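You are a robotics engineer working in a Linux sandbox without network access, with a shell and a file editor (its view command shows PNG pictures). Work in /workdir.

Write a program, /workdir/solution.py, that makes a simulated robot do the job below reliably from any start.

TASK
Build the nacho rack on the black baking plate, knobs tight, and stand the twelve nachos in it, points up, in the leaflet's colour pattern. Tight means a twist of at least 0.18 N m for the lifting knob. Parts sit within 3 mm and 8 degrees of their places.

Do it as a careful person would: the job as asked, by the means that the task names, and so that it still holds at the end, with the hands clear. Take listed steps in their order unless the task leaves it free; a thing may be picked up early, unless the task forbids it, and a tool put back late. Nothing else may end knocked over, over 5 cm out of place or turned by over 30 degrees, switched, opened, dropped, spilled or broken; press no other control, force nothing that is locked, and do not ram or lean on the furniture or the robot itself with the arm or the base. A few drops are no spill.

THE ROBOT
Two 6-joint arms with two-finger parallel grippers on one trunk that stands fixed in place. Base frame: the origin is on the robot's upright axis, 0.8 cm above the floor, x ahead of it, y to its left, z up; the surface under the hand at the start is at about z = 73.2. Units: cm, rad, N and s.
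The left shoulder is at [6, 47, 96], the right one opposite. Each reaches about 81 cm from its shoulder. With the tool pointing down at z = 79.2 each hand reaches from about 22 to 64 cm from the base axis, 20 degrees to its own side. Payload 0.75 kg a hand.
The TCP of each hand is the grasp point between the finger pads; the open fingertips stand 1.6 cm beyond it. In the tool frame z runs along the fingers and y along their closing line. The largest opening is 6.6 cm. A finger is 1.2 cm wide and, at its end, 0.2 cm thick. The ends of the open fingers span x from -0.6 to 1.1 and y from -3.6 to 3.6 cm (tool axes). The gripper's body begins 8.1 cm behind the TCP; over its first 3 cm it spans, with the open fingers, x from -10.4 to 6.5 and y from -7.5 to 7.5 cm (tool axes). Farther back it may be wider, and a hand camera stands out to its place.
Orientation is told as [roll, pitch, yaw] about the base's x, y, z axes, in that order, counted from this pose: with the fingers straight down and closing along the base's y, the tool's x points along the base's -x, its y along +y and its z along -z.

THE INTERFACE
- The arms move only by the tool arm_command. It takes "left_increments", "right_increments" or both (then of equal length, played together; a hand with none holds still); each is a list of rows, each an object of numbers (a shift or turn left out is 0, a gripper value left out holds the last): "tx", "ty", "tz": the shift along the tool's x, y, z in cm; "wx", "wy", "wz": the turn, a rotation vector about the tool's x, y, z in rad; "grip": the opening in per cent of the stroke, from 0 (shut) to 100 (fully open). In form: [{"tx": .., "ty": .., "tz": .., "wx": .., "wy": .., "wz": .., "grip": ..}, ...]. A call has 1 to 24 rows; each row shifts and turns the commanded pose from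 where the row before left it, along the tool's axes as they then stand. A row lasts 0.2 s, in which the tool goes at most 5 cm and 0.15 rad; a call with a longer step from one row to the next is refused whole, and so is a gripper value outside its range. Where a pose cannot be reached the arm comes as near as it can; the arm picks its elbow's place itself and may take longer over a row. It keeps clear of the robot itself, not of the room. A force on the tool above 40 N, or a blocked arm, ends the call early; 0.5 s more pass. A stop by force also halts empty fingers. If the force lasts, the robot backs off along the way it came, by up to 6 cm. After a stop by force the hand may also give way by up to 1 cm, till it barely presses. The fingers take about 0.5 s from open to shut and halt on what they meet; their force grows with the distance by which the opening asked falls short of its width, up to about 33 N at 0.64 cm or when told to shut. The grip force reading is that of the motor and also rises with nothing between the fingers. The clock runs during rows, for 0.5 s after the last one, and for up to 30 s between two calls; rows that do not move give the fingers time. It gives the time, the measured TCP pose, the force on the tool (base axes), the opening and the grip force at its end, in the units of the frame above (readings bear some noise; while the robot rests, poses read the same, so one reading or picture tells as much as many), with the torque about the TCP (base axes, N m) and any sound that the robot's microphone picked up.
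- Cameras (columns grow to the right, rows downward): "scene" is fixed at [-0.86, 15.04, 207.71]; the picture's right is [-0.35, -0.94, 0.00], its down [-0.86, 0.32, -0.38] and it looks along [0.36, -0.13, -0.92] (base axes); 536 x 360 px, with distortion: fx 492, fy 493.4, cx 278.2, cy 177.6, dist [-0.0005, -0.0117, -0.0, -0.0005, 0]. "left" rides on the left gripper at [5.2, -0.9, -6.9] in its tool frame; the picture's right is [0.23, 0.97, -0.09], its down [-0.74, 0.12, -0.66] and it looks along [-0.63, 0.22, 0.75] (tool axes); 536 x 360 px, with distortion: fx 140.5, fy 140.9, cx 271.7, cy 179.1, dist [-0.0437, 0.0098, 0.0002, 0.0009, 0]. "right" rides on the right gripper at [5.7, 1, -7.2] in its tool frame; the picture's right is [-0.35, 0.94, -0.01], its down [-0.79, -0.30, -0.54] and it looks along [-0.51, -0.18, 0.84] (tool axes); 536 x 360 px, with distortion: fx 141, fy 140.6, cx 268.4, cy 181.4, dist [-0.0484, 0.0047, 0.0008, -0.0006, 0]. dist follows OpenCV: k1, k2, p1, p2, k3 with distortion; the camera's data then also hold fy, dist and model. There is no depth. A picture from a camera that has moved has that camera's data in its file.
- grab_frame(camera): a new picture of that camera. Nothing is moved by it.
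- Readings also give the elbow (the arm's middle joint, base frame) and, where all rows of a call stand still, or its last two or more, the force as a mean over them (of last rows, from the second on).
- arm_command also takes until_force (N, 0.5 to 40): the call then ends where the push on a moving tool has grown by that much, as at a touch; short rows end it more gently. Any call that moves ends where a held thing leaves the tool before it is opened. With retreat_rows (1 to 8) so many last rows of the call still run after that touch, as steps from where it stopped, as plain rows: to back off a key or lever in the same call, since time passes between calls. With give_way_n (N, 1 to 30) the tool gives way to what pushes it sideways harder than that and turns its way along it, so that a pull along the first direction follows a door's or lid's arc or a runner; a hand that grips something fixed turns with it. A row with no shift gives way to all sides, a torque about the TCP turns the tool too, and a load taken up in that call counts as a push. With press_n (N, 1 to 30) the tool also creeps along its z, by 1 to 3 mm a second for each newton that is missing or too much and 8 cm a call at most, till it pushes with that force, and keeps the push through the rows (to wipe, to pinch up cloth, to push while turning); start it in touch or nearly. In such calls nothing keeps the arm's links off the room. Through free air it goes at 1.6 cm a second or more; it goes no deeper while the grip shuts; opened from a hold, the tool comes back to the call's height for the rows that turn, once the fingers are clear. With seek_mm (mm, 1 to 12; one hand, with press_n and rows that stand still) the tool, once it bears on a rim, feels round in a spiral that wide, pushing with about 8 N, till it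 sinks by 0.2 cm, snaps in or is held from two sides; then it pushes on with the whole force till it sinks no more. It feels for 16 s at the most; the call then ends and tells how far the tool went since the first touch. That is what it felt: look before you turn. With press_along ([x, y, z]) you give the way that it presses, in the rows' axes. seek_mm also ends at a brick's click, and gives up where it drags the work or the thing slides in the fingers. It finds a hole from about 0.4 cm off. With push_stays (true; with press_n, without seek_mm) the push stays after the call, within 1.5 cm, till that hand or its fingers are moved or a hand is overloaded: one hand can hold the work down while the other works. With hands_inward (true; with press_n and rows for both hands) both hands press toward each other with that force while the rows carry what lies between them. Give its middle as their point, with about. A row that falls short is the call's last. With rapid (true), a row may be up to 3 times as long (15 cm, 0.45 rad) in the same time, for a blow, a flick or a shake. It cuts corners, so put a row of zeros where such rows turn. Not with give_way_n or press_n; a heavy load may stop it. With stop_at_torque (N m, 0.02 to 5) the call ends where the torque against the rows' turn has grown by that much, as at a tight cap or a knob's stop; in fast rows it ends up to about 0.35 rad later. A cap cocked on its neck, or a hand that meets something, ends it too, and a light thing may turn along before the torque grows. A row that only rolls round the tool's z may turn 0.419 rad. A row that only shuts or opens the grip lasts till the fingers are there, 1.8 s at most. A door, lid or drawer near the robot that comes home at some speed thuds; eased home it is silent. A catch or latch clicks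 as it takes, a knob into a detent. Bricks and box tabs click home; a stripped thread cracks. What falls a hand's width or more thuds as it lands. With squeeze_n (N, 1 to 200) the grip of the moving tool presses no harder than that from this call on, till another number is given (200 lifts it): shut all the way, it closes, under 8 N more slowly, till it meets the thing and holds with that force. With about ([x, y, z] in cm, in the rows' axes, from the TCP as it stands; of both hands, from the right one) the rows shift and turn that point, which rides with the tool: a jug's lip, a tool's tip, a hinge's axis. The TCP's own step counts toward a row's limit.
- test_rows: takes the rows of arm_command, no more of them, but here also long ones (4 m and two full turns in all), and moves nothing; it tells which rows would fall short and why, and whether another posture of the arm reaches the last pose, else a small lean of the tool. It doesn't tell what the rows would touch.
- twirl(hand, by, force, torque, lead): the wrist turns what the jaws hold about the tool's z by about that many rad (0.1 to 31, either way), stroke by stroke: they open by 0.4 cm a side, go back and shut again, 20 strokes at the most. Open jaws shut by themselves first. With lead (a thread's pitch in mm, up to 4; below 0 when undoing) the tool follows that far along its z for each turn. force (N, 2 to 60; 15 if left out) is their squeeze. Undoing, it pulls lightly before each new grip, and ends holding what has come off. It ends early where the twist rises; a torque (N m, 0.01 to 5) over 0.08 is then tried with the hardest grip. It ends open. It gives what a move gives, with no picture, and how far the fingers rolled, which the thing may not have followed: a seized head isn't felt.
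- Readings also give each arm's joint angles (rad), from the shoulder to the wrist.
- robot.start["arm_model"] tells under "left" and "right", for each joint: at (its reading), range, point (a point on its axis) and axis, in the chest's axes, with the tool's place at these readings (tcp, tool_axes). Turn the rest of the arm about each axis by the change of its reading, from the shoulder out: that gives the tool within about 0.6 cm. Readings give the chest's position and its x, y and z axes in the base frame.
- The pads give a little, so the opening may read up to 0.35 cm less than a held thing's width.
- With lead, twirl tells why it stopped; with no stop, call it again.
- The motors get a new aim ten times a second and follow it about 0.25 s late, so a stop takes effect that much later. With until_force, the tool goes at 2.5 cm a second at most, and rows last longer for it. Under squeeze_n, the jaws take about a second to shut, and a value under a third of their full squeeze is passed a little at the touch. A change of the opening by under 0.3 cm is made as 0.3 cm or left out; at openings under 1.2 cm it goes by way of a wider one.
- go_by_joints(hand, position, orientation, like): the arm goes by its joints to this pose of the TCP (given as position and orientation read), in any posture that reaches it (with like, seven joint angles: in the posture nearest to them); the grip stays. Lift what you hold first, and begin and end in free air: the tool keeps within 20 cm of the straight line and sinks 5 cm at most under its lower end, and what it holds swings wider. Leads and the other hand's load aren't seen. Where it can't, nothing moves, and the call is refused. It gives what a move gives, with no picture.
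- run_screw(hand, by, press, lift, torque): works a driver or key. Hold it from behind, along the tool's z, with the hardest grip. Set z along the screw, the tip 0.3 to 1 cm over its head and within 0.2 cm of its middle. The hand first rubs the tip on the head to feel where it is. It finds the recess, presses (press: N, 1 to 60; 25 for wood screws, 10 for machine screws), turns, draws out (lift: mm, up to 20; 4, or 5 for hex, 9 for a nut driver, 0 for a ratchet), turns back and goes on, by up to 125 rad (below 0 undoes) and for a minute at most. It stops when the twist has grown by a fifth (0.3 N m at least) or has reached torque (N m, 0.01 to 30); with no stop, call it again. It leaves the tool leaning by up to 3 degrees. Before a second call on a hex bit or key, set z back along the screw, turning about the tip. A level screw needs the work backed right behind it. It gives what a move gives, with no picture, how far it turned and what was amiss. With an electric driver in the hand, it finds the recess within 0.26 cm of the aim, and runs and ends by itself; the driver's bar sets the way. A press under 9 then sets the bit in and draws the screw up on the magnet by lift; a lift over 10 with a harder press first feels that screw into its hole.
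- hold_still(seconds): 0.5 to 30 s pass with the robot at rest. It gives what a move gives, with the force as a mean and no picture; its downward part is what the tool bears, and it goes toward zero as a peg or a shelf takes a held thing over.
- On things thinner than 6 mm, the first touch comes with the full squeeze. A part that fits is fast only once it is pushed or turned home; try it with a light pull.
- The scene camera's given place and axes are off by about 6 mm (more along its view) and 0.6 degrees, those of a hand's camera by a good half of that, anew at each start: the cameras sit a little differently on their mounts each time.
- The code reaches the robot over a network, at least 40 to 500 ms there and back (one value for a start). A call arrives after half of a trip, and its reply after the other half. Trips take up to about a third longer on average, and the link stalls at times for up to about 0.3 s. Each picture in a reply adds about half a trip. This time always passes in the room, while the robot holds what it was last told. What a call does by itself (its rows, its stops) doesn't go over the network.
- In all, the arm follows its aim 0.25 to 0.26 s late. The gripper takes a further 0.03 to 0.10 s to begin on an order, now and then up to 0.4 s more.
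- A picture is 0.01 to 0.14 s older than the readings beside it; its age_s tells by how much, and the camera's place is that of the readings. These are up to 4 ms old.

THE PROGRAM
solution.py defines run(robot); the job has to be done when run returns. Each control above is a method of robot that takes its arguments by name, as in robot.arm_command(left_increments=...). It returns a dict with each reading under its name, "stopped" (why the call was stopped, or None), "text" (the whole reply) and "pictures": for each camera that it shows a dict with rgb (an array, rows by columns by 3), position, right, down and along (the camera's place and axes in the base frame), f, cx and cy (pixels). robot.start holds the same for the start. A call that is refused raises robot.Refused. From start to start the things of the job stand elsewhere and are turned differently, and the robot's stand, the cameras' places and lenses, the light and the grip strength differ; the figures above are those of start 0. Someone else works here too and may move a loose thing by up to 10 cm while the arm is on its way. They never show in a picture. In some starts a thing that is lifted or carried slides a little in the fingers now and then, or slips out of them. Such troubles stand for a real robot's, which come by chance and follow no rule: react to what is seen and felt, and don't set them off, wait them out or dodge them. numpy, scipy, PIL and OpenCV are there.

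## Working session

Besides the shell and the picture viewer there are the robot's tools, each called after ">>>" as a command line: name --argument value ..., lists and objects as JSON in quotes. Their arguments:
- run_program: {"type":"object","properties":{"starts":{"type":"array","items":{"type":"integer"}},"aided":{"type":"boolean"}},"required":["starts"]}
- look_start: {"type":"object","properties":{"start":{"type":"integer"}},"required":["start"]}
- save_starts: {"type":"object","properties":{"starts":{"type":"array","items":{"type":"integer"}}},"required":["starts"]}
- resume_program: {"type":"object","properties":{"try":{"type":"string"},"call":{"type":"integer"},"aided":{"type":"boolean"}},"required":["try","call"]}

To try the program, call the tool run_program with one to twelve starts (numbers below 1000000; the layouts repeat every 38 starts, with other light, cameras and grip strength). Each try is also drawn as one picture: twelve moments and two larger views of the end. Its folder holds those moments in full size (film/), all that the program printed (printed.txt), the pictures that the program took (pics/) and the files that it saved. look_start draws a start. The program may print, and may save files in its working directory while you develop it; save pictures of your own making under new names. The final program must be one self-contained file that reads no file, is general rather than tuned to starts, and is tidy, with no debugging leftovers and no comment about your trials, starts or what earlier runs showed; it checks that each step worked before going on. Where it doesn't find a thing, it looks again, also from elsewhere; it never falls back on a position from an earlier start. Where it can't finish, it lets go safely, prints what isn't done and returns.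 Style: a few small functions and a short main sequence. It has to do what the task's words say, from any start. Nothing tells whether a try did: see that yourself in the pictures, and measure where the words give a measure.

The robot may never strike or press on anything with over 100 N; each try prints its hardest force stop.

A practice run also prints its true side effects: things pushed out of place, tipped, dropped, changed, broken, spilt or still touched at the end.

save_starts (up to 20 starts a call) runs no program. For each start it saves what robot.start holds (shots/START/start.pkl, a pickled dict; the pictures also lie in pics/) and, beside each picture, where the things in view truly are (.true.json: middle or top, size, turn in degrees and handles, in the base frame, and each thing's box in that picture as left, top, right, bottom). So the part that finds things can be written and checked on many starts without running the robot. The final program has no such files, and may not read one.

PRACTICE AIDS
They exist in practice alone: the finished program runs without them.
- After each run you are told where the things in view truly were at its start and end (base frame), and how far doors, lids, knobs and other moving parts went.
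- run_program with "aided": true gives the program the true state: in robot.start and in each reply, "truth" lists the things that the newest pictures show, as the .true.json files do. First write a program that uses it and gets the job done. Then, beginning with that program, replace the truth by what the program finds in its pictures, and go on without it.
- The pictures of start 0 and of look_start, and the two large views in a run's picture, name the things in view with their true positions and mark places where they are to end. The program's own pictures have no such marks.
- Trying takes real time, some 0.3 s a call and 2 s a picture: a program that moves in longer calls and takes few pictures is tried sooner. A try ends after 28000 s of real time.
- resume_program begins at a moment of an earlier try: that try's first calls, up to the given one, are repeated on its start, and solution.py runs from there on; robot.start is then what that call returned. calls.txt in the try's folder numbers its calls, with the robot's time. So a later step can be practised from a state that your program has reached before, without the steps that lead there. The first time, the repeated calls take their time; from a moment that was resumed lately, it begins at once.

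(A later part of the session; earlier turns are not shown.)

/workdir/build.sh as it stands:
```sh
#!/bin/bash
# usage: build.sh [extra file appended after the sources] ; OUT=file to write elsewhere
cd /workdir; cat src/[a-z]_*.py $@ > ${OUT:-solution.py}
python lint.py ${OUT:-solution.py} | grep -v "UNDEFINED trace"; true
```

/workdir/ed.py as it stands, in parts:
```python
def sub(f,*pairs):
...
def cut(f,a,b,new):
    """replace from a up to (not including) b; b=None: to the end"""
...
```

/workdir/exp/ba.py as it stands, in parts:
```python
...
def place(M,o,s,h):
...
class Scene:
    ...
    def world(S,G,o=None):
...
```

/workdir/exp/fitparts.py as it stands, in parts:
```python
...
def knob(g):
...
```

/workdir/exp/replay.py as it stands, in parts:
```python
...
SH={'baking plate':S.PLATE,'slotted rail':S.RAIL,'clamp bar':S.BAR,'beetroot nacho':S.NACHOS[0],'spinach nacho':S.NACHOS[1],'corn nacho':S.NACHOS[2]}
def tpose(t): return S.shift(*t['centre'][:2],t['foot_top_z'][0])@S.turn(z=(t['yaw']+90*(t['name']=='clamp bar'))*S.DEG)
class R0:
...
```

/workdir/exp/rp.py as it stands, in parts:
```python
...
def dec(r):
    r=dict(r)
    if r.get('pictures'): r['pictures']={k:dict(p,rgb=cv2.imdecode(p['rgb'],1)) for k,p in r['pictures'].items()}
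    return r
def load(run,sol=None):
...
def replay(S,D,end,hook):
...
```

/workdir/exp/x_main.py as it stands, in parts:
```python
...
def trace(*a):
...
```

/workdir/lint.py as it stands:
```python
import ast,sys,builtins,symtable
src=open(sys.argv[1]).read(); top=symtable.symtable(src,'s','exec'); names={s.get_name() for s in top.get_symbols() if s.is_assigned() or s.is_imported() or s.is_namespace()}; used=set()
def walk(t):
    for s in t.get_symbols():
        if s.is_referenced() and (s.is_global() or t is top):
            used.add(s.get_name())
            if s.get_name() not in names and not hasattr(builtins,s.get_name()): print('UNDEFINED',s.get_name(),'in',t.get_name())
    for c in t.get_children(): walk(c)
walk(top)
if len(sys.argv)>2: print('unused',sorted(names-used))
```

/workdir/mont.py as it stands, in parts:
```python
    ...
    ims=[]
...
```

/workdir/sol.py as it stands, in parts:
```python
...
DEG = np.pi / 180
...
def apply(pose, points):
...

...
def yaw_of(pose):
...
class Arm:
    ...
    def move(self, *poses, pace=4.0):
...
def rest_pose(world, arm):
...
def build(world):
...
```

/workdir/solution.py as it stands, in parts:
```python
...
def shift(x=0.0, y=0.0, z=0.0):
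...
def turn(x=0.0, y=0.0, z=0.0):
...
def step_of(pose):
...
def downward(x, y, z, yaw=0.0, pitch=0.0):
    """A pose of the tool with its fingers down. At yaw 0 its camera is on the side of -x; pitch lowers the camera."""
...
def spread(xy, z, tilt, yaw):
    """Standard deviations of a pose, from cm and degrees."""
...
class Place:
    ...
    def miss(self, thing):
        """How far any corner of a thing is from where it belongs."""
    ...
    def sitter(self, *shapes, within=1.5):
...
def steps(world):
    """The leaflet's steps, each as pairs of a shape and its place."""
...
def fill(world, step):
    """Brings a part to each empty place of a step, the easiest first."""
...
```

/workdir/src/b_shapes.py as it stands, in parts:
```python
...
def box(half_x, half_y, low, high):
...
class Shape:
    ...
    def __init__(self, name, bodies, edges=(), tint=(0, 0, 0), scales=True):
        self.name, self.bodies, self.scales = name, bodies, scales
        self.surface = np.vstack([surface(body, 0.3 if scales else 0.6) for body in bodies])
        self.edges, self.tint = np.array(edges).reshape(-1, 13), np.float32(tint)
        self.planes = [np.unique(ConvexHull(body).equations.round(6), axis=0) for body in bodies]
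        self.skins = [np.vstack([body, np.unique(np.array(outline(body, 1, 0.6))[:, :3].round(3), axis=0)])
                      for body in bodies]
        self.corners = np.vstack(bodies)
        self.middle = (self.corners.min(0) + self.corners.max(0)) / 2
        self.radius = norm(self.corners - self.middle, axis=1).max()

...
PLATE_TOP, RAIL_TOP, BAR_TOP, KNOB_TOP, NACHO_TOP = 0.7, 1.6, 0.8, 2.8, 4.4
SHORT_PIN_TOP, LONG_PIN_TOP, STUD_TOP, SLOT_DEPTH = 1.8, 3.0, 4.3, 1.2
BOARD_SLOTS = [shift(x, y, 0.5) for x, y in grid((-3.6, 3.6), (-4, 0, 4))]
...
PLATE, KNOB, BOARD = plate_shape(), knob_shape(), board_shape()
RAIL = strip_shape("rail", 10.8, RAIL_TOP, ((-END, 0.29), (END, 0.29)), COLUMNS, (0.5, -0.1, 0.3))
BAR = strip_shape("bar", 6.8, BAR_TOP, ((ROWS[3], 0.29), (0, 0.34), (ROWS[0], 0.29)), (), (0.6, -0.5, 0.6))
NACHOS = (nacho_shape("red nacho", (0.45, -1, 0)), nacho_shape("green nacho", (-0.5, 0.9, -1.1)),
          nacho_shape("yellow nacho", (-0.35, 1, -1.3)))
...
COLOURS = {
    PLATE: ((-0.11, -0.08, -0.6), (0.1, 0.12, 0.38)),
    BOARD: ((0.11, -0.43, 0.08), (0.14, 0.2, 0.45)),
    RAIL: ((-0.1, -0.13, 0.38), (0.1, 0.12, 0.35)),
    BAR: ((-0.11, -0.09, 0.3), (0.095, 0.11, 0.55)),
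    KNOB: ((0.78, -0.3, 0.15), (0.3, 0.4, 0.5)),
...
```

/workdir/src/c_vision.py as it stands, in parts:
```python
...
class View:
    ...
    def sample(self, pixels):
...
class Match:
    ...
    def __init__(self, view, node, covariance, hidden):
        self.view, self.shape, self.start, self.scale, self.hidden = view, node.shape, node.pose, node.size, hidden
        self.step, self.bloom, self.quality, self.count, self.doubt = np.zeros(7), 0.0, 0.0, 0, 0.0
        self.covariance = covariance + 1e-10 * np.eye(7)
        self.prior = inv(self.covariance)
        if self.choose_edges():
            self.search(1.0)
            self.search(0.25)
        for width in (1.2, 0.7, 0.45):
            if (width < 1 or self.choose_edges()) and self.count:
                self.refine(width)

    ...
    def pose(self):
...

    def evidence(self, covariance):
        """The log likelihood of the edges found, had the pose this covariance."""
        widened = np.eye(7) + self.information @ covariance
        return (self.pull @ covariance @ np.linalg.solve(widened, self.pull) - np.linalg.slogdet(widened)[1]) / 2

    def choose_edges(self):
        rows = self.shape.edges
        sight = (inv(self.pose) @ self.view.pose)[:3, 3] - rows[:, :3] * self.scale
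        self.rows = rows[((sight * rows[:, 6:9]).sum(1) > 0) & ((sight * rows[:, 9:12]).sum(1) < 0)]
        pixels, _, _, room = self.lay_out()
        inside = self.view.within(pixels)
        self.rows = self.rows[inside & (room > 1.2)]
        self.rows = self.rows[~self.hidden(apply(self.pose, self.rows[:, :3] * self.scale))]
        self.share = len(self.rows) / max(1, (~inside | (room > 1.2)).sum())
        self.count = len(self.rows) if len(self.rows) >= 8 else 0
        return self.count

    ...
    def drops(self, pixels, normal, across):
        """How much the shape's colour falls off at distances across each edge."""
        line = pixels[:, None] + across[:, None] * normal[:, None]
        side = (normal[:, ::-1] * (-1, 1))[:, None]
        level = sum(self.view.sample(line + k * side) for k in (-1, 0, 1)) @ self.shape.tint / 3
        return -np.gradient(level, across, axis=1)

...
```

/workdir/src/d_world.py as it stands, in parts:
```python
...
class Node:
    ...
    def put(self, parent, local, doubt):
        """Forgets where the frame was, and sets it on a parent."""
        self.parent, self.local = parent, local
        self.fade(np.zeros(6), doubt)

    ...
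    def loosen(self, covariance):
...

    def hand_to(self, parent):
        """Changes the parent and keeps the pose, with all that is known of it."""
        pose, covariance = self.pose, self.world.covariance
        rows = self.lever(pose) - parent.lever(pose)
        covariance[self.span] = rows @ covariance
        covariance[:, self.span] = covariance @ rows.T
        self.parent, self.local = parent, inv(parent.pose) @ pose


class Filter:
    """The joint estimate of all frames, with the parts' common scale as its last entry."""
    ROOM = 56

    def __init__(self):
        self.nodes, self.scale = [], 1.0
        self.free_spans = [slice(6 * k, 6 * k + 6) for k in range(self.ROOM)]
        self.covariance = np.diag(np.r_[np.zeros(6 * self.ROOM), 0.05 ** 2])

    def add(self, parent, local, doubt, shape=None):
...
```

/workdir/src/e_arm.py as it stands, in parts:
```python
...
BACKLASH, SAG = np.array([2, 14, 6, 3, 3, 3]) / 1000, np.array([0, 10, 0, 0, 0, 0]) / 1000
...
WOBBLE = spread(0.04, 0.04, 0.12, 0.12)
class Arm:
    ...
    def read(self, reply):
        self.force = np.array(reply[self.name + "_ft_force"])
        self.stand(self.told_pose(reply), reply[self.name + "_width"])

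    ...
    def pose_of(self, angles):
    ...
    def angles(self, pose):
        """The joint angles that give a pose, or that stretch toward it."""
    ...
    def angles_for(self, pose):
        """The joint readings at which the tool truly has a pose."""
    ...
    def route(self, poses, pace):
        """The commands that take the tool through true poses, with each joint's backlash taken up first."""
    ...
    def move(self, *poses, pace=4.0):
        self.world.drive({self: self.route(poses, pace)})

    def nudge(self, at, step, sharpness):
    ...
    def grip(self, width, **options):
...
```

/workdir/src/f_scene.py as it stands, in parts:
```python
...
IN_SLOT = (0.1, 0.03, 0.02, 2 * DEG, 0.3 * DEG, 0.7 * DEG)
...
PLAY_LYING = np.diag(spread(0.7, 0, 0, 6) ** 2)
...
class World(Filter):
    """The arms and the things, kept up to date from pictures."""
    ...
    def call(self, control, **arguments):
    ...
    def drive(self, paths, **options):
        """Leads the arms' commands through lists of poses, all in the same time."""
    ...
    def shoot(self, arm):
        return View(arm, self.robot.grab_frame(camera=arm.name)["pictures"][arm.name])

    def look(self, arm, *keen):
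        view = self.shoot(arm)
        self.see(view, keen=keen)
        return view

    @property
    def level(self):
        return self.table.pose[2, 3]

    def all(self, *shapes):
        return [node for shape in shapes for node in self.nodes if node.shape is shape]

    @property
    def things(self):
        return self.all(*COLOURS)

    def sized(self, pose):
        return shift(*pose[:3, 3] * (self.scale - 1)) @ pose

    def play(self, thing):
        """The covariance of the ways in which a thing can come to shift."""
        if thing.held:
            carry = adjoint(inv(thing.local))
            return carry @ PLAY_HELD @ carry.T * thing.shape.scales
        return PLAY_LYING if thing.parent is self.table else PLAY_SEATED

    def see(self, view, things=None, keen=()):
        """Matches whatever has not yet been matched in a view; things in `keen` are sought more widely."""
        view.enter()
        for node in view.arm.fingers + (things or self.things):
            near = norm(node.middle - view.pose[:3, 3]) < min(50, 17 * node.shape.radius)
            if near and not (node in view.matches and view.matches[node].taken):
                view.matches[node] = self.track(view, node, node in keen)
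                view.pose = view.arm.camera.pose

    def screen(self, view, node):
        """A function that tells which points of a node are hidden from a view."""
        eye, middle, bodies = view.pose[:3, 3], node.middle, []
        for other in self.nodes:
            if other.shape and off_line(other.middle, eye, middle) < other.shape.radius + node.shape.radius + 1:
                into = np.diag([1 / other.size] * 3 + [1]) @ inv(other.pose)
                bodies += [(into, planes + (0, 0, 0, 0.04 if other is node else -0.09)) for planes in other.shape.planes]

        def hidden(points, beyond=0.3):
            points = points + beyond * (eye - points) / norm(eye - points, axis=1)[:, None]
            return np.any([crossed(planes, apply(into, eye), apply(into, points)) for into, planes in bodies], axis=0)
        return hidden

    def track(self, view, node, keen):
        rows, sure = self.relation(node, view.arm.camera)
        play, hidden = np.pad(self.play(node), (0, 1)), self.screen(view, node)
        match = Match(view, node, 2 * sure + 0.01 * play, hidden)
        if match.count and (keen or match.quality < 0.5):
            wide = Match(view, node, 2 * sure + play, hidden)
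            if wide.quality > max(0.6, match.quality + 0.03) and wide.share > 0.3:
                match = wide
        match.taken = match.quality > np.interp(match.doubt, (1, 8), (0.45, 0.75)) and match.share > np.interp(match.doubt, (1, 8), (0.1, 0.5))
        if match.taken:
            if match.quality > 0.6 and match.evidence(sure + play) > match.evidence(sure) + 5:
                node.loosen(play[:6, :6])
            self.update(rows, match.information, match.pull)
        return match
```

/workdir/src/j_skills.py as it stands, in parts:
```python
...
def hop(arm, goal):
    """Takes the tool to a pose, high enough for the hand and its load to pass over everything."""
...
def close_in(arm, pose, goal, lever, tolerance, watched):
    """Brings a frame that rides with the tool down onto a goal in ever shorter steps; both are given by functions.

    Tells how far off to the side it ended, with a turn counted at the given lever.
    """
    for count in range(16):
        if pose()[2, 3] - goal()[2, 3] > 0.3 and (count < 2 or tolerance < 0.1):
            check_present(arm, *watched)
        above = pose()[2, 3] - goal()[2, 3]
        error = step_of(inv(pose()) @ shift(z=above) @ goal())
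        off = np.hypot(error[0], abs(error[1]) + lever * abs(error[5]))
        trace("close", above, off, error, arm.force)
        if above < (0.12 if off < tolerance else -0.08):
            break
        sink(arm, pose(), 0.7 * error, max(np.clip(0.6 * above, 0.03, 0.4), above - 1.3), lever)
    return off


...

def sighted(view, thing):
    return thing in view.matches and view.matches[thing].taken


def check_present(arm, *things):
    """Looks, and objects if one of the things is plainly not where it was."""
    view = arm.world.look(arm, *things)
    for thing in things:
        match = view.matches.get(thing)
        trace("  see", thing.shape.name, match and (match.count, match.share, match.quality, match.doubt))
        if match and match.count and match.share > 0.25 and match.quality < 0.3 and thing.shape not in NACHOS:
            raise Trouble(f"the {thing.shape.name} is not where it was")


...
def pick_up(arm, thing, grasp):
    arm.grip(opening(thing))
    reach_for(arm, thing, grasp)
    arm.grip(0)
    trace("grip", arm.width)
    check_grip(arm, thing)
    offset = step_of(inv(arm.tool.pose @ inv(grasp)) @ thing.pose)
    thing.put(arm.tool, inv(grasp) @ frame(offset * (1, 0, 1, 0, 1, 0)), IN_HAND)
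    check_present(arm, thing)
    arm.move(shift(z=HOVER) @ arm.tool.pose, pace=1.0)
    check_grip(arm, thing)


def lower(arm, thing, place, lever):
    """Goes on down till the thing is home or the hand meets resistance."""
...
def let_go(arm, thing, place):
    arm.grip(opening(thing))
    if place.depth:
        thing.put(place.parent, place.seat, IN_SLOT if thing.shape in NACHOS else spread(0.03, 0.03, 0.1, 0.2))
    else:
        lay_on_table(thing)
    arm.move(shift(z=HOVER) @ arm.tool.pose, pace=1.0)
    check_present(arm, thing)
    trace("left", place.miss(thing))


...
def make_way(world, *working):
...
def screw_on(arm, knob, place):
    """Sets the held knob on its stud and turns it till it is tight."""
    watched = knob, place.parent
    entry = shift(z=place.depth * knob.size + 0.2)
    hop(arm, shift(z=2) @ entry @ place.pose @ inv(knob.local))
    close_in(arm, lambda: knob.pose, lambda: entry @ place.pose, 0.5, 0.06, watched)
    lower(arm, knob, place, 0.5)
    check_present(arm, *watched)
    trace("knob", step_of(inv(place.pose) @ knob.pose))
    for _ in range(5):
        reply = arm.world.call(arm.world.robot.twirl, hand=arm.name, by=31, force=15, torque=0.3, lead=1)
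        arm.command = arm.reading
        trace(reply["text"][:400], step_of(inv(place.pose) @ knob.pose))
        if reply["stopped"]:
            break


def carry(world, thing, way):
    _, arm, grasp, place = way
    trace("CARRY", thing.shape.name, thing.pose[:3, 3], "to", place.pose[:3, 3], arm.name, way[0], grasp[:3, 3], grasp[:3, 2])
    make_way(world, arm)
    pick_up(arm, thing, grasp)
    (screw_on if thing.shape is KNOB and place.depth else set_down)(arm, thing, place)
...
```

```bash
cd /workdir && python - <<'E'
from ed import *
sub('src/b_shapes.py','self.edges, self.tint = np.array(edges).reshape(-1, 13), np.float32(tint)','self.edges = np.array([np.r_[row, tint] for row in edges])','= 1.8, 3.0, 4.3, 1.2','= 1.75, 3.0, 4.3, 1.2')
sub('src/c_vision.py','''        self.view, self.shape, self.start, self.scale, self.hidden = view, node.shape,''','''        self.view, self.edges, self.start, self.scale, self.hidden = view, node.edges,''',
'rows = self.shape.edges','rows = self.edges',
'level = sum(self.view.sample(line + k * side) for k in (-1, 0, 1)) @ self.shape.tint / 3','level = np.einsum("nij,nj->ni", sum(self.view.sample(line + k * side) for k in (-1, 0, 1)), self.rows[:, 13:]) / 3')
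sub('src/d_world.py','''    @property
    def held(self):''','''    @property
    def edges(self):
        """Its own edges and those of the parts that are fitted on it."""
        rows = [self.shape.edges]
        for part in self.world.nodes:
            if part.fitted and part.parent is self:
                rows.append(part.shape.edges.copy())
                rows[-1][:, :12] = (part.shape.edges[:, :12].reshape(-1, 3) @ part.local[:3, :3].T).reshape(-1, 12)
                rows[-1][:, :3] += part.local[:3, 3] / self.size
        return np.vstack(rows)

    @property
    def held(self):''','self.parent, self.local = parent, local\n        self.fade','self.parent, self.local, self.fitted = parent, local, False\n        self.fade')
cut('src/d_world.py','    def hand_to','class Filter','\n')
sub('src/f_scene.py','''        for node in view.arm.fingers + (things or self.things):
            near = norm(node.middle - view.pose[:3, 3]) < min(50, 17 * node.shape.radius)
''','''        fingers = view.arm.fingers if view.arm.width > 4 else []
        for node in fingers + (things or self.things):
            near = norm(node.middle - view.pose[:3, 3]) < min(50, 17 * node.shape.radius) and not node.fitted
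''','''                bodies += [(into, planes + (0, 0, 0, 0.04 if other is node else -0.09)) for planes in other.shape.planes]
''','''                own = other is node or other.fitted and other.parent is node
                bodies += [(into, planes + (0, 0, 0, 0.04 if own else -0.09)) for planes in other.shape.planes]
''','''wide.share > 0.3:''','''wide.sound:''',
'''        match.taken = match.quality > np.interp(match.doubt, (1, 8), (0.45, 0.75)) and match.share > np.interp(match.doubt, (1, 8), (0.1, 0.5))
        if match.taken:''','''        if match.sound:''','.taken','.sound',
'''        view = self.shoot(arm)
''','''        for thing in keen:
            thing.loosen(self.play(thing) / 1000)
        arm.tool.loosen(np.diag(WOBBLE ** 2) / 10)
        view = self.shoot(arm)
''')
sub('src/c_vision.py','''    def evidence(''','''    @property
    def sound(self):
        """The wider the search was, the more it takes to trust its result."""
        quality, share = (np.interp(self.doubt, (1, 8), bounds) for bounds in ((0.45, 0.75), (0.1, 0.4)))
        return self.quality > quality and (self.share > share or self.count > 60)

    def evidence(''')
sub('src/g_find.py','.taken','.sound')
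cut('src/j_skills.py','def sighted','def check_present','')
sub('src/e_arm.py','''        self.world.drive({self: self.route(poses, pace)})
''','''        """A move through free air. It leaves the backlash taken up, which tells where the command now stands."""
        before = self.angles_for(poses[-2]) if len(poses) > 1 else self.angles(self.reading)
        self.world.drive({self: self.route(poses, pace)})
        after = self.angles(self.reading)
        slack = np.where(abs(after - before) > 0.004, np.sign(after - before) * BACKLASH, self.slack.clip(-BACKLASH, BACKLASH))
        self.command = self.pose_of(after + slack - SAG)

    def roll(self, angle, step, ahead=0.0, **options):
        """Turns the tool about its own axis, and tells whether that was stopped."""
        count = int(abs(angle) / step) + 1
        rows = [{"wz": float(angle / count), "tz": float(ahead / count)}] * count
        stopped = self.world.call(self.world.robot.arm_command, **{self.name + "_increments": rows}, **options)["stopped"]
        self.command = self.reading if stopped else self.command @ shift(z=ahead) @ turn(z=angle)
        return stopped
''','''        self.force = np.array(reply[self.name + "_ft_force"])
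''','''        self.force, self.moment = (np.array(reply[self.name + key]) for key in ("_ft_force", "_moment"))
''')
sub('src/j_skills.py','''        thing.put(place.parent, place.seat, IN_SLOT if thing.shape in NACHOS else spread(0.03, 0.03, 0.1, 0.2))
''','''        thing.put(place.parent, place.seat, IN_SLOT if thing.shape in NACHOS else spread(0.03, 0.03, 0.1, 0.2))
        place.parent.loosen(PLAY_LYING / 50)
''','''    check_present(arm, thing)
    trace("left", place.miss(thing))
''','''    check_present(arm, thing)
    trace("left", place.miss(thing), step_of(inv(place.pose) @ thing.pose))
    if place.depth and thing.shape in (RAIL, BAR) and place.miss(thing) < 0.25:
        thing.put(place.parent, place.seat, np.zeros(6))
        thing.fitted = True
''','''    for count in range(16):
        if pose()[2, 3] - goal()[2, 3] > 0.3 and (count < 2 or tolerance < 0.1):
''','''    for count in range(16):
        if count in (0, 2):
''')
cut('src/j_skills.py','    for _ in range(5):\n        reply = arm.world.call','def carry','''    for stroke in range(12):
        stopped = arm.roll(2.85 - arm.angles(arm.reading)[5], 0.4, 0.08, stop_at_torque=0.12)
        trace("stroke", stopped, arm.angles(arm.reading)[5], arm.moment, arm.force, arm.width, step_of(inv(place.parent.pose) @ arm.tool.pose)[:3])
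        if stopped:
            for k in range(3):
                stopped = arm.roll(min(0.6, 3 - arm.angles(arm.reading)[5]), 0.03, stop_at_torque=0.3)
                trace("tighten", stopped, "%.3f" % arm.angles(arm.reading)[5], arm.moment, arm.force, arm.width)
                arm.roll(0, 1)
                trace("rest", "%.3f" % arm.angles(arm.reading)[5], arm.moment)
                if abs(arm.moment[2]) > 0.25: break
            if stopped: break
        arm.grip(3.8)
        knob.put(place.parent, shift(z=0.2) @ place.seat, spread(0.02, 0.3, 0.3, 0))
        arm.roll(-2.85 - arm.angles(arm.reading)[5], 0.41)
        check_present(arm, *watched)
        trace("knob", step_of(inv(place.pose) @ knob.pose), (inv(arm.tool.pose) @ knob.pose)[:3, 3])
        arm.grip(0)


''')
E
cat > exp/x_state.py <<'E'
def export(W):
    N=W.nodes
    return dict(scale=W.scale,cov=W.covariance,maps=(W.bare,W.surface,W.hills),arms=[{k:getattr(a,k) for k in('mount','gain','command','reading','width')} for a in W.arms],
      nodes=[(n.shape and n.shape.name,N.index(n.parent) if n.parent else None,n.local,n.span,getattr(n,'fitted',None)) for n in N])
def imported(robot,st):
    robot.start=dict(robot.start,pictures={c:robot.grab_frame(camera=c)['pictures'][c] for c in('left','right')}); W=World(robot); names={s.name:s for s in COLOURS}
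    for a,d in zip(W.arms,st['arms']): a.mount,a.gain,a.command=d['mount'],d['gain'],d['command']
    for k,(name,par,local,span,fit) in enumerate(st['nodes']):
        if k>=len(W.nodes): W.add(W.table,local,np.zeros(6),names[name])
    for n,(name,par,local,span,fit) in zip(W.nodes,st['nodes']):
        n.local,n.span,n.parent=local,span,None if par is None else W.nodes[par]; n.fitted=fit if fit is not None else name in('rail','bar') and n.parent.shape is PLATE
    W.free_spans=[s for s in [slice(6*k,6*k+6) for k in range(W.ROOM)] if s not in [n.span for n in W.nodes]]
    W.scale,W.covariance=st['scale'],st['cov'].copy(); W.bare,W.surface,W.hills=st['maps']; return W
E
cat > exp/mkstate.py <<'E'
# mkstate.py RUN CALL -> /tmp/state.py (embedded world state for resume_program)
from rp import *
import zlib,base64
S,D=load(sys.argv[1]); box=[]; replay(S,D,int(sys.argv[2]),lambda i,W,v:box.append(W)); exec(open('exp/x_state.py').read(),S.__dict__)
open('/tmp/state.py','w').write('import zlib,base64\nSTATE=pickle.loads(zlib.decompress(base64.b64decode(%r)))\n'%base64.b64encode(zlib.compress(pickle.dumps(S.export(box[-1])))))
E
cat > exp/x_res.py <<'E'
def job(robot):
    W=imported(robot,STATE)
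    for step in list(steps(W))[2:4]: fill(W,step)
    for k,arm in enumerate(W.arms):
        make_way(W,arm); arm.grip(6.6); hop(arm,downward(38,8*arm.side,W.level+12,-30*arm.side,35)); W.look(arm)
    trace('END',[(step_of(inv(p.pose)@p.sitter(s).pose) if p.sitter(s) else None) for st in list(steps(W))[2:4] for s,p in st]); make_way(W)
E
python exp/mkstate.py 012_start1 370 && ./build.sh exp/x_main.py exp/x_state.py /tmp/state.py exp/x_res.py; ls -la solution.py
```

```text
-rw-r--r-- 1 agent agent 421782 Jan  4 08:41 solution.py
```

>>> resume_program --try "012_start1" --call 370 --aided true

```text
start 1: the program ran to its end; ended at 852 s after 216 calls; force stops 0; side effects: nr chip12 is still touched; picture: runs/013_start1/film.png
truly, at the start (base frame, cm): baking plate middle [54.6, -0.2, 77.0], turned -81.0 degrees; slotted rail middle [28.5, 16.4, 75.6], turned -85.0 degrees; slotted rail middle [33.8, -11.1, 75.6], turned -97.0 degrees; slotted rail middle [36.2, 14.3, 75.6], turned 100.0 degrees; slotted rail middle [40.3, -9.9, 75.6], turned 82.0 degrees; clamp bar middle [41.1, 44.8, 75.2], turned -3.0 degrees; clamp bar middle [42.0, -27.7, 75.2], turned -75.0 degrees; spinach nacho middle [56.7, -27.1, 77.6], turned -87.0 degrees; spinach nacho middle [60.8, -26.8, 77.6], turned -87.0 degrees; spinach nacho middle [49.5, 28.7, 77.6], turned 98.0 degrees; spinach nacho middle [64.9, -26.6, 77.6], turned 93.0 degrees; beetroot nacho middle [50.5, 21.4, 77.6], turned 98.0 degrees; beetroot nacho middle [45.5, 28.1, 77.6], turned -82.0 degrees; beetroot nacho middle [46.5, 20.8, 77.6], turned 99.0 degrees; beetroot nacho middle [53.5, 29.3, 77.6], turned 99.0 degrees; corn nacho middle [64.4, -19.2, 77.6], turned 94.0 degrees
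truly, at the end (base frame, cm): baking plate middle [41.1, 1.8, 77.0], turned -83.0 degrees; slotted rail middle [35.4, 1.0, 76.4], turned -83.0 degrees; slotted rail middle [39.2, 1.5, 76.4], turned -83.0 degrees; slotted rail middle [43.0, 1.9, 76.4], turned 97.0 degrees; slotted rail middle [46.8, 2.4, 76.4], turned 97.0 degrees; clamp bar middle [39.9, 11.7, 77.6], turned -83.0 degrees; clamp bar middle [42.4, -8.2, 77.6], turned -83.0 degrees; spinach nacho middle [56.7, -27.1, 77.6], turned -86.0 degrees; spinach nacho middle [60.8, -26.8, 77.6], turned -86.0 degrees; spinach nacho middle [47.1, 2.5, 78.4], turned 97.0 degrees; spinach nacho middle [64.9, -26.5, 77.6], turned 94.0 degrees; beetroot nacho middle [45.6, 28.2, 77.6], turned -83.0 degrees; beetroot nacho middle [46.0, 8.5, 78.4], turned 97.0 degrees; beetroot nacho middle [53.7, 29.2, 77.6], turned 99.0 degrees; corn nacho middle [64.3, -19.1, 77.6], turned 95.0 degrees; corn nacho middle [60.2, -19.5, 77.6], turned -85.0 degrees
EXC Trouble('the yellow nacho does not go into its place')
calls 216 t 852 cpu 18
```

```bash
cd /workdir; grep -v -e " see " -e " close " -e '!!' runs/013_start1/trace.txt | cut -c1-230 | head -110
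```

```text
2 t0 CARRY knob [29.47 37.65 74.72] to [39.50 11.33 77.89] left 0.14 [-0.00 0.00 2.93] [0.00 -0.00 -1.00]
13 t541 grip 2.48
23 t554 lower 1.44 [-0.02 -0.04 0.00 -0.29 -0.77 -0.01] [1.00 -0.30 1.50]
24 t555 lower 1.16 [0.02 -0.06 0.00 -0.39 -0.91 -0.02] [0.30 -0.20 2.20]
25 t556 lower 0.77 [-0.05 -0.03 -0.00 -0.37 -0.86 0.08] [-0.40 0.50 1.60]
26 t557 lower 0.44 [-0.05 -0.00 -0.00 -0.38 -0.84 0.35] [-1.90 1.90 5.40]
27 t558 lower 0.43 [-0.06 -0.00 -0.00 -0.32 -0.75 0.34] [-2.80 2.70 16.70]
28 t558 knob [0.00 0.03 0.45 0.24 0.83 -0.17]
29 t562 stroke None 2.84 [0.26 -0.12 0.06] [-5.80 6.20 13.80] 2.48 [-10.14 -0.08 6.46]
32 t567 knob [-0.00 -0.01 0.48 -0.15 0.07 -0.00] [0.01 -0.09 1.89]
34 t574 stroke None 2.83 [0.09 -0.41 0.04] [-2.40 2.40 0.00] 2.30 [-10.12 -0.00 5.33]
37 t579 knob [-0.00 -0.01 0.39 0.10 0.05 0.00] [0.05 -0.10 1.76]
39 t587 stroke None 2.84 [0.63 -0.29 0.01] [0.00 -1.30 0.30] 2.27 [-10.19 -0.02 5.12]
42 t592 knob [-0.01 -0.00 0.30 0.00 0.02 -0.00] [0.06 -0.08 1.65]
44 t599 stroke None 2.83 [0.49 -0.26 0.05] [0.20 -0.30 -0.20] 2.23 [-10.17 -0.05 4.93]
47 t604 knob [-0.00 -0.01 0.20 0.14 -0.02 -0.00] [-0.00 -0.11 1.51]
49 t608 stroke stopped in row 4 (left hand): the torque grew by the amount asked; the commanded pose is now the measured one -1.85 [-0.59 0.11 -0.39] [-1.40 1.50 -0.30] 2.20 [-10.07 -0.04 4.90]
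50 t610 tighten stopped in row 4 (left hand): the torque grew by the amount asked; the commanded pose is now the measured one -1.854 [-0.15 0.02 -0.01] [-0.70 0.80 0.00] 2.20
51 t610 rest -1.855 [-0.11 -0.01 -0.04]
52 t612 tighten stopped in row 5 (left hand): the torque grew by the amount asked; the commanded pose is now the measured one -1.804 [-0.19 0.04 0.00] [-2.00 2.10 -1.20] 2.20
53 t614 rest -1.804 [-0.10 -0.06 0.00]
54 t618 tighten None -1.212 [0.01 -0.20 0.02] [0.10 -0.30 4.40] 2.20
55 t620 rest -1.210 [-0.10 -0.12 0.02]
58 t623 knob [-0.00 -0.01 0.20 0.18 -0.08 0.00] [-0.06 -0.16 1.50]
60 t629 stroke stopped in row 11 (left hand): the torque grew by the amount asked; the commanded pose is now the measured one 0.64 [-0.18 0.11 -0.07] [-2.20 1.60 0.70] 2.20 [-10.35 0.22 4.87]
61 t635 tighten None 1.217 [0.01 -0.15 0.06] [0.50 -0.40 -0.10] 2.20
62 t636 rest 1.217 [0.03 -0.01 0.11]
63 t640 tighten stopped in row 11 (left hand): the torque grew by the amount asked; the commanded pose is now the measured one 1.467 [-0.20 -0.43 -0.14] [-2.80 2.90 0.40] 2.20
64 t641 rest 1.466 [-0.15 -0.19 -0.13]
65 t645 tighten stopped in row 14 (left hand): the torque grew by the amount asked; the commanded pose is now the measured one 1.749 [0.15 -0.01 0.07] [0.10 -0.90 -0.10] 2.20
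66 t646 rest 1.745 [0.04 0.05 0.00]
69 t649 left 0.03 [-0.03 -0.00 0.00 0.00 -0.03 -0.00]
69 t649 CARRY knob [59.31 -39.41 74.72] to [42.70 -8.42 77.89] right 0.14 [-0.00 0.00 2.93] [0.00 0.00 -1.00]
80 t668 grip 2.48
87 t677 lower 1.19 [0.22 0.11 0.01 0.48 -1.74 -0.10] [-2.60 -3.60 10.50]
88 t679 lower 0.47 [0.07 0.01 0.00 0.45 -1.56 -0.09] [-5.10 -5.30 9.10]
89 t680 lower 0.46 [0.04 0.01 0.00 0.45 -1.44 -0.04] [-5.30 -6.40 18.20]
90 t680 knob [-0.03 -0.03 0.46 -0.44 1.47 0.07]
91 t683 stroke None 2.84 [-0.06 0.38 0.00] [-8.50 -8.70 21.90] 2.48 [10.19 -0.06 6.44]
94 t688 knob [0.00 0.01 0.52 -0.04 -0.01 -0.00] [0.09 -0.16 1.20]
96 t692 stroke stopped in row 3 (right hand): the torque grew by the amount asked; the commanded pose is now the measured one -1.95 [0.05 -0.34 -0.11] [-0.90 0.90 -2.30] 2.12 [10.19 -0.07 4.86]
97 t693 tighten stopped in row 4 (right hand): the torque grew by the amount asked; the commanded pose is now the measured one -1.938 [0.50 -0.43 -0.16] [-2.70 -2.10 -0.50] 2.12
98 t694 rest -1.940 [0.42 -0.41 -0.09]
99 t696 tighten stopped in row 4 (right hand): the torque grew by the amount asked; the commanded pose is now the measured one -1.923 [0.63 -0.51 -0.08] [-3.00 -3.70 -0.60] 2.12
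100 t697 rest -1.923 [0.54 -0.48 -0.03]
101 t699 tighten stopped in row 4 (right hand): the torque grew by the amount asked; the commanded pose is now the measured one -1.910 [0.49 -0.44 -0.05] [-1.30 -3.00 -1.60] 2.12
102 t700 rest -1.911 [0.45 -0.43 -0.05]
105 t703 left 0.32 [-0.05 0.12 0.30 0.82 -0.41 -0.19]
105 t703 CARRY red nacho [46.50 20.62 75.30] to [46.19 8.44 75.84] left 0.20 [-0.00 0.00 3.23] [0.00 0.00 -1.00]
116 t722 grip 0.14
126 t735 lower 1.54 [0.02 -0.06 -0.00 0.98 -0.67 0.10] [-0.80 0.30 1.90]
127 t736 lower 1.31 [-0.10 -0.07 -0.00 0.80 -0.55 0.33] [1.00 -0.50 2.30]
128 t737 lower 0.76 [0.05 0.01 0.00 0.96 -0.96 0.19] [-2.90 2.60 1.20]
129 t738 lower 0.34 [0.04 0.07 0.00 1.06 -1.09 0.17] [-4.10 4.90 3.80]
130 t739 lower 0.32 [0.02 0.04 0.00 1.07 -0.97 0.22] [-5.00 5.40 7.30]
131 t741 lower 0.29 [0.02 -0.03 -0.00 0.95 -0.91 0.33] [-7.30 7.50 12.10]
132 t741 miss 0.37 [-0.02 0.03 0.32 -0.62 0.96 -0.32]
135 t745 left 0.12 [0.08 0.04 0.01 0.26 0.25 -1.08]
135 t745 CARRY green nacho [49.58 28.49 75.31] to [47.01 2.44 75.84] left 0.52 [0.09 0.00 3.35] [0.17 0.00 -0.98]
145 t759 grip 0.11
154 t771 lower 1.42 [0.00 -0.01 0.00 0.05 -0.36 0.09] [-0.60 -0.40 0.50]
155 t772 lower 1.15 [-0.03 -0.02 -0.00 0.12 -0.21 -0.32] [-4.90 5.50 2.20]
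156 t773 lower 0.62 [0.15 0.02 0.00 0.44 -0.57 -0.27] [-4.40 4.80 2.30]
157 t774 lower 0.35 [0.17 0.05 0.00 0.49 -0.57 -0.28] [-6.40 6.20 5.80]
158 t775 lower 0.31 [0.08 -0.02 0.00 0.56 -0.40 -0.32] [-9.80 10.90 10.50]
159 t775 miss 0.36 [-0.11 0.05 0.32 -0.45 0.49 0.37]
162 t779 left 0.12 [0.01 0.07 0.01 0.76 0.31 -0.96]
162 t779 CARRY yellow nacho [56.01 -20.13 75.22] to [47.79 -3.57 75.84] right 0.63 [-0.09 0.00 3.35] [-0.17 0.00 -0.98]
171 t796 grip 0.11
181 t809 lower 1.43 [0.03 0.04 0.00 0.37 0.08 0.04] [-6.90 -7.20 -0.10]
182 t810 lower 1.19 [0.05 -0.02 -0.00 0.37 0.08 0.03] [-8.70 -8.30 2.20]
183 t811 lower 1.19 [0.09 -0.06 -0.00 0.26 -0.03 -0.18] [-2.70 -2.20 3.30]
184 t812 lower 1.11 [0.10 -0.13 -0.00 0.26 -0.03 -0.18] [-6.10 -5.40 7.80]
185 t812 miss 1.15 [-0.03 0.12 1.11 0.07 -0.49 0.64]
194 t823 lower 1.52 [0.03 -0.02 0.00 -4.91 -2.98 -0.03] [-3.30 -3.70 3.80]
195 t824 lower 1.46 [0.11 -0.05 0.01 -5.13 -3.16 -0.13] [3.50 2.00 9.60]
196 t825 lower 1.46 [0.12 -0.05 0.01 -5.13 -3.16 -0.13] [-7.50 -8.40 5.90]
197 t825 miss 1.62 [-0.11 0.06 1.47 5.19 3.15 0.07]
216 t852 Traceback (most recent call last):
  File "solution.py", line 1494, in run
    try: job(robot)
         ~~~^^^^^^^
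  File "solution.py", line 1516, in job
    for step in list(steps(W))[2:4]: fill(W,step)
                                     ~~~~^^^^^^^^
  File "solution.py", line 1458, in fill
    carry(world, thing, way)
    ~~~~~^^^^^^^^^^^^^^^^^^^
  File "solution.py", line 1267, in carry
    (screw_on if thing.shape is KNOB and place.depth else set_down)(arm, thing, place)
    ~~~~~~~~~~~~~~~~~~~~~~~~~~~~~~~~~~~~~~~~~~~~~~~~~~~~~~~~~~~~~~~^^^^^^^^^^^^^^^^^^^
  File "solution.py", line 1205, in set_down
    raise Trouble(f"the {thing.shape.name} does not go into its place")
<run_path>.Trouble: the yellow nacho does not go into its place
```

```bash
cd /workdir && sed -n '/^171 /,/^216 /p' runs/013_start1/trace.txt | grep -v " lower " | cut -c1-130 | head -50; F=2.2 C=2 python exp/rp.py 013_start1 177 185 190 197
```

```text
171 t796 grip 0.11
172 t796   see yellow nacho (14 0.18 0.18 1.77)
175 t802   see yellow nacho (37 0.48 0.57 1.70)
175 t802   see plate (218 0.26 0.92 2.78)
175 t802 close 1.90 0.41 [-0.18 0.29 0.00 -0.45 1.43 -2.03] [-6.10 -5.80 0.60]
176 t804 close 1.20 0.23 [-0.22 -0.05 0.00 -0.13 0.52 -0.93] [-7.10 -5.40 0.80]
178 t805   see yellow nacho (37 0.48 0.44 0.45)
178 t805   see plate (195 0.23 0.90 2.50)
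178 t805 close 0.81 0.02 [-0.01 -0.02 0.00 0.02 0.10 -0.03] [-5.70 -6.10 0.90]
179 t806 close 0.57 0.12 [0.08 -0.08 0.00 -0.04 -0.14 -0.00] [-2.60 -2.20 1.50]
180 t808 close 0.09 0.09 [0.07 -0.06 -0.00 0.14 -0.03 0.07] [-7.20 -7.60 -0.10]
181 t809 close 0.00 0.05 [0.03 0.04 0.00 0.37 0.08 0.04] [-6.90 -7.20 -0.10]
185 t812   see yellow nacho (37 0.48 0.47 0.46)
185 t812   see plate (169 0.20 0.73 2.87)
185 t812 miss 1.15 [-0.03 0.12 1.11 0.07 -0.49 0.64]
187 t815   see yellow nacho (36 0.47 0.79 2.30)
187 t815   see plate (206 0.25 0.81 2.39)
187 t815 close 1.88 0.33 [0.08 -0.28 0.02 -0.15 -13.31 0.95] [2.60 2.40 1.80]
188 t817 close 1.46 0.25 [-0.07 -0.24 -0.01 -1.56 -10.71 0.13] [0.10 1.20 2.50]
190 t818   see yellow nacho (42 0.55 0.67 2.63)
190 t818   see plate (186 0.22 0.85 2.51)
190 t818 close 0.67 0.56 [-0.55 -0.09 -0.02 -4.65 -3.04 0.82] [2.30 2.30 0.80]
191 t820 close 0.21 0.28 [-0.18 -0.19 0.01 -4.89 -3.36 0.66] [-7.00 -7.20 0.20]
192 t821 close 0.05 0.19 [-0.14 -0.11 0.00 -4.87 -3.02 0.36] [0.20 0.40 6.20]
193 t822 close 0.04 0.20 [-0.15 -0.13 0.00 -4.97 -2.97 0.14] [-6.30 -7.30 0.30]
194 t823 close 0.10 0.04 [0.03 -0.02 0.00 -4.91 -2.98 -0.03] [-3.30 -3.70 3.80]
197 t825   see yellow nacho (42 0.55 0.39 0.49)
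197 t825   see plate (178 0.21 0.84 2.92)
197 t825 miss 1.62 [-0.11 0.06 1.47 5.19 3.15 0.07]
199 t828   see yellow nacho (42 0.55 0.66 0.49)
199 t828   see plate (244 0.29 0.86 1.92)
199 t828 close 3.07 0.47 [-0.30 0.35 -0.02 -1.60 -1.80 0.02] [-6.50 -5.50 4.90]
200 t830 close -0.53 0.73 [-0.51 0.52 -0.02 -0.79 -0.96 -0.04] [-3.60 -2.70 2.90]
202 t832   see yellow nacho (35 0.45 0.69 0.36)
202 t832   see plate (176 0.21 0.79 2.51)
202 t832 close -0.25 1.89 [-1.56 1.05 0.09 0.53 3.04 -0.14] [-3.50 -3.30 10.20]
204 t835   see yellow nacho (56 0.73 0.65 2.83)
204 t835   see plate (259 0.31 0.87 2.00)
204 t835 close 3.39 0.99 [-0.88 0.43 -0.02 -2.10 -0.19 0.51] [-4.60 -4.90 6.80]
205 t837 close -0.44 1.34 [-1.14 0.70 -0.00 -0.73 0.35 0.45] [3.70 2.00 13.10]
207 t840   see yellow nacho (46 0.60 0.47 1.42)
207 t840   see plate (193 0.23 0.88 2.44)
207 t840 close 0.01 2.13 [-1.47 1.53 0.07 1.49 1.21 0.12] [-4.30 -4.90 4.90]
208 t841 close 0.96 0.23 [-0.23 0.02 -0.01 -2.28 -1.69 0.24] [-14.50 -14.00 6.10]
210 t842   see yellow nacho (54 0.70 0.56 1.50)
210 t842   see plate (191 0.23 0.91 3.13)
210 t842 close -0.30 0.25 [-0.17 0.17 -0.00 -1.52 -0.06 0.24] [-5.30 -5.30 4.10]
212 t845   see yellow nacho (72 0.94 0.64 3.03)
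212 t845   see plate (260 0.31 0.97 2.15)
212 t845 close 3.75 0.93 [-0.81 0.44 -0.02 -0.63 -0.73 0.29] [-9.80 -9.00 7.50]
```

View /workdir/v/a.png

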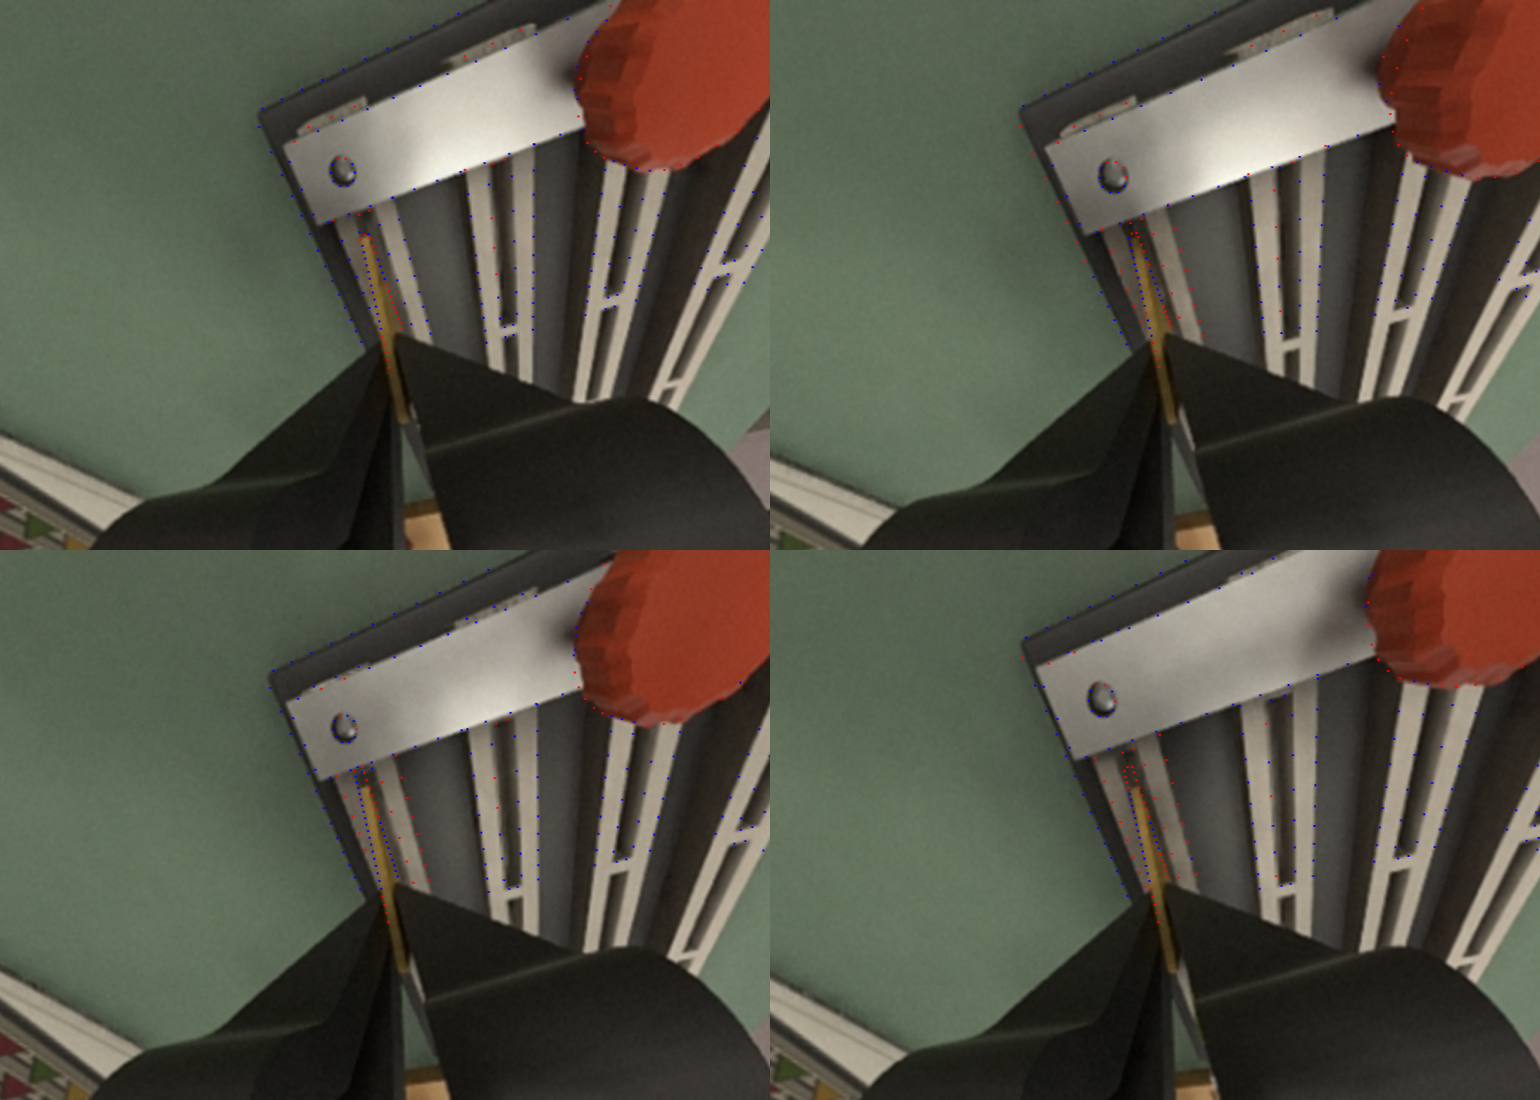

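```bash
cd /workdir && cat > exp/cmp.py <<'E'
# estimate vs truth of the held thing, in the plate's frame
from rp import *
np.set_printoptions(precision=2,suppress=True,linewidth=200)
NM={'red nacho':'beetroot nacho','green nacho':'spinach nacho','yellow nacho':'corn nacho','rail':'slotted rail','bar':'clamp bar'}
S,D=load(sys.argv[1]); lo,hi=int(sys.argv[2]),int(sys.argv[3]); P=[None]
def hook(i,W,v):
    T=D['log'][i-1][2].get('truth') or []
    for t in T:
        if 'plate' in t['name']: P[0]=S.shift(*t['centre'][:2],t['foot_top_z'][0])@S.turn(z=t['yaw']*S.DEG)
    x=v.arm.load
    if x and i>=lo and x.shape.name in NM:
        c=[t for t in T if t['name']==NM[x.shape.name] and np.linalg.norm(t['centre']-x.middle)<3]; p=W.all(S.PLATE)[0].pose
        print(i,x.shape.name,'est',S.apply(np.linalg.inv(p),x.middle),'%.1f'%(S.yaw_of(np.linalg.inv(p)@x.pose)/S.DEG),'true',[(S.apply(np.linalg.inv(P[0]),t['centre']),round(t['yaw']-S.yaw_of(P[0])/S.DEG),t['size'],t['foot_top_z']) for t in c])
replay(S,D,hi,hook)
E
python exp/cmp.py 013_start1 100 200; python - <<'E'
import pickle
D=pickle.load(open('/workdir/runs/013_start1/log.pkl','rb'))['log']
print([t for t in D[184][2]['truth'] if 'corn' in t['name']][0])
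E
```

```text
117 red nacho est [-18.13   7.78   2.83] 0.1 true [(array([-18.09,   7.79,   2.8 ]), 180, [5.2, 4.5, 0.2], [75.3, 79.9])]
120 red nacho est [-6.17  6.04  6.53] 0.8 true [(array([-6.12,  6.01,  6.5 ]), 181, [5.2, 4.5, 0.2], [79.0, 83.6])]
123 red nacho est [-6.13  6.02  5.56] 0.2 true [(array([-6.02,  6.  ,  5.5 ]), 180, [5.2, 4.5, 0.2], [78.0, 82.6])]
132 red nacho est [-6.01  5.88  3.7 ] -0.3 true [(array([-5.95,  5.78,  3.7 ]), 179, [5.2, 4.5, 0.2], [76.1, 80.8])]
146 green nacho est [-25.39  11.92   2.92] -1.0 true [(array([-25.38,  11.95,   2.8 ]), 179, [5.2, 4.5, 0.2], [75.3, 79.9])]
149 green nacho est [0.06 5.58 6.59] 0.7 true [(array([0.28, 5.62, 6.5 ]), 180, [5.2, 4.5, 0.2], [79.0, 83.6])]
152 green nacho est [0.02 5.86 5.51] 0.5 true [(array([0.11, 5.84, 5.4 ]), 180, [5.2, 4.5, 0.2], [77.9, 82.5])]
159 green nacho est [-0.09  5.89  3.69] 0.4 true [(array([0.01, 5.85, 3.6 ]), 180, [5.2, 4.5, 0.2], [76.1, 80.7])]
172 yellow nacho est [23.56 11.78  2.9 ] -2.5 true []
175 yellow nacho est [6.17 5.53 6.7 ] 2.0 true []
178 yellow nacho est [6.04 5.85 5.62] 0.0 true []
185 yellow nacho est [5.99 5.95 4.49] 0.6 true []
187 yellow nacho est [6.47 6.1  6.62] -1.0 true []
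190 yellow nacho est [6.7  5.73 5.46] -0.7 true []
197 yellow nacho est [6.04 5.69 4.83] 0.2 true []
199 yellow nacho est [6.41 5.41 7.87] 0.0 true []
{'name': 'corn nacho', 'centre': [64.3, -19.1, 77.6], 'size': [5.2, 4.5, 0.2], 'yaw': 95.0, 'tilt': 90, 'foot_top_z': [75.3, 79.9]}
```

```bash
cd /workdir
cat > /tmp/x.py <<'E'
def job(robot):
    W=World(robot); a=W.arms[0]; W.arms[1].move(rest_pose(W,W.arms[1])); a.move(downward(32,15,92,-90)); first=True
    for y in (0,15,25,32,40):
        out=[]
        for z,yaw,pitch,lean in ((76,-90,0,0),(76,-90,0,20),(76,0,0,0),(82,-90,0,0),(91,-20,45,0),(94,0,0,0)):
            P=lambda x: shift(x,y,z)@turn(y=lean*DEG)@downward(0,0,0,yaw,pitch)
            xs=np.arange(36,12.5,-1.0); c=a.command; rows=a.rows([P(x) for x in xs]); a.command=c
            r=robot.test_rows(left_increments=rows)
            if first: print({k:v for k,v in r.items() if k!='truth'}); first=False
            trace(y,z,yaw,pitch,lean,r['text'][:260].replace('\n',' | '))
E
./build.sh exp/x_main.py /tmp/x.py
```

```text
(no output)
```

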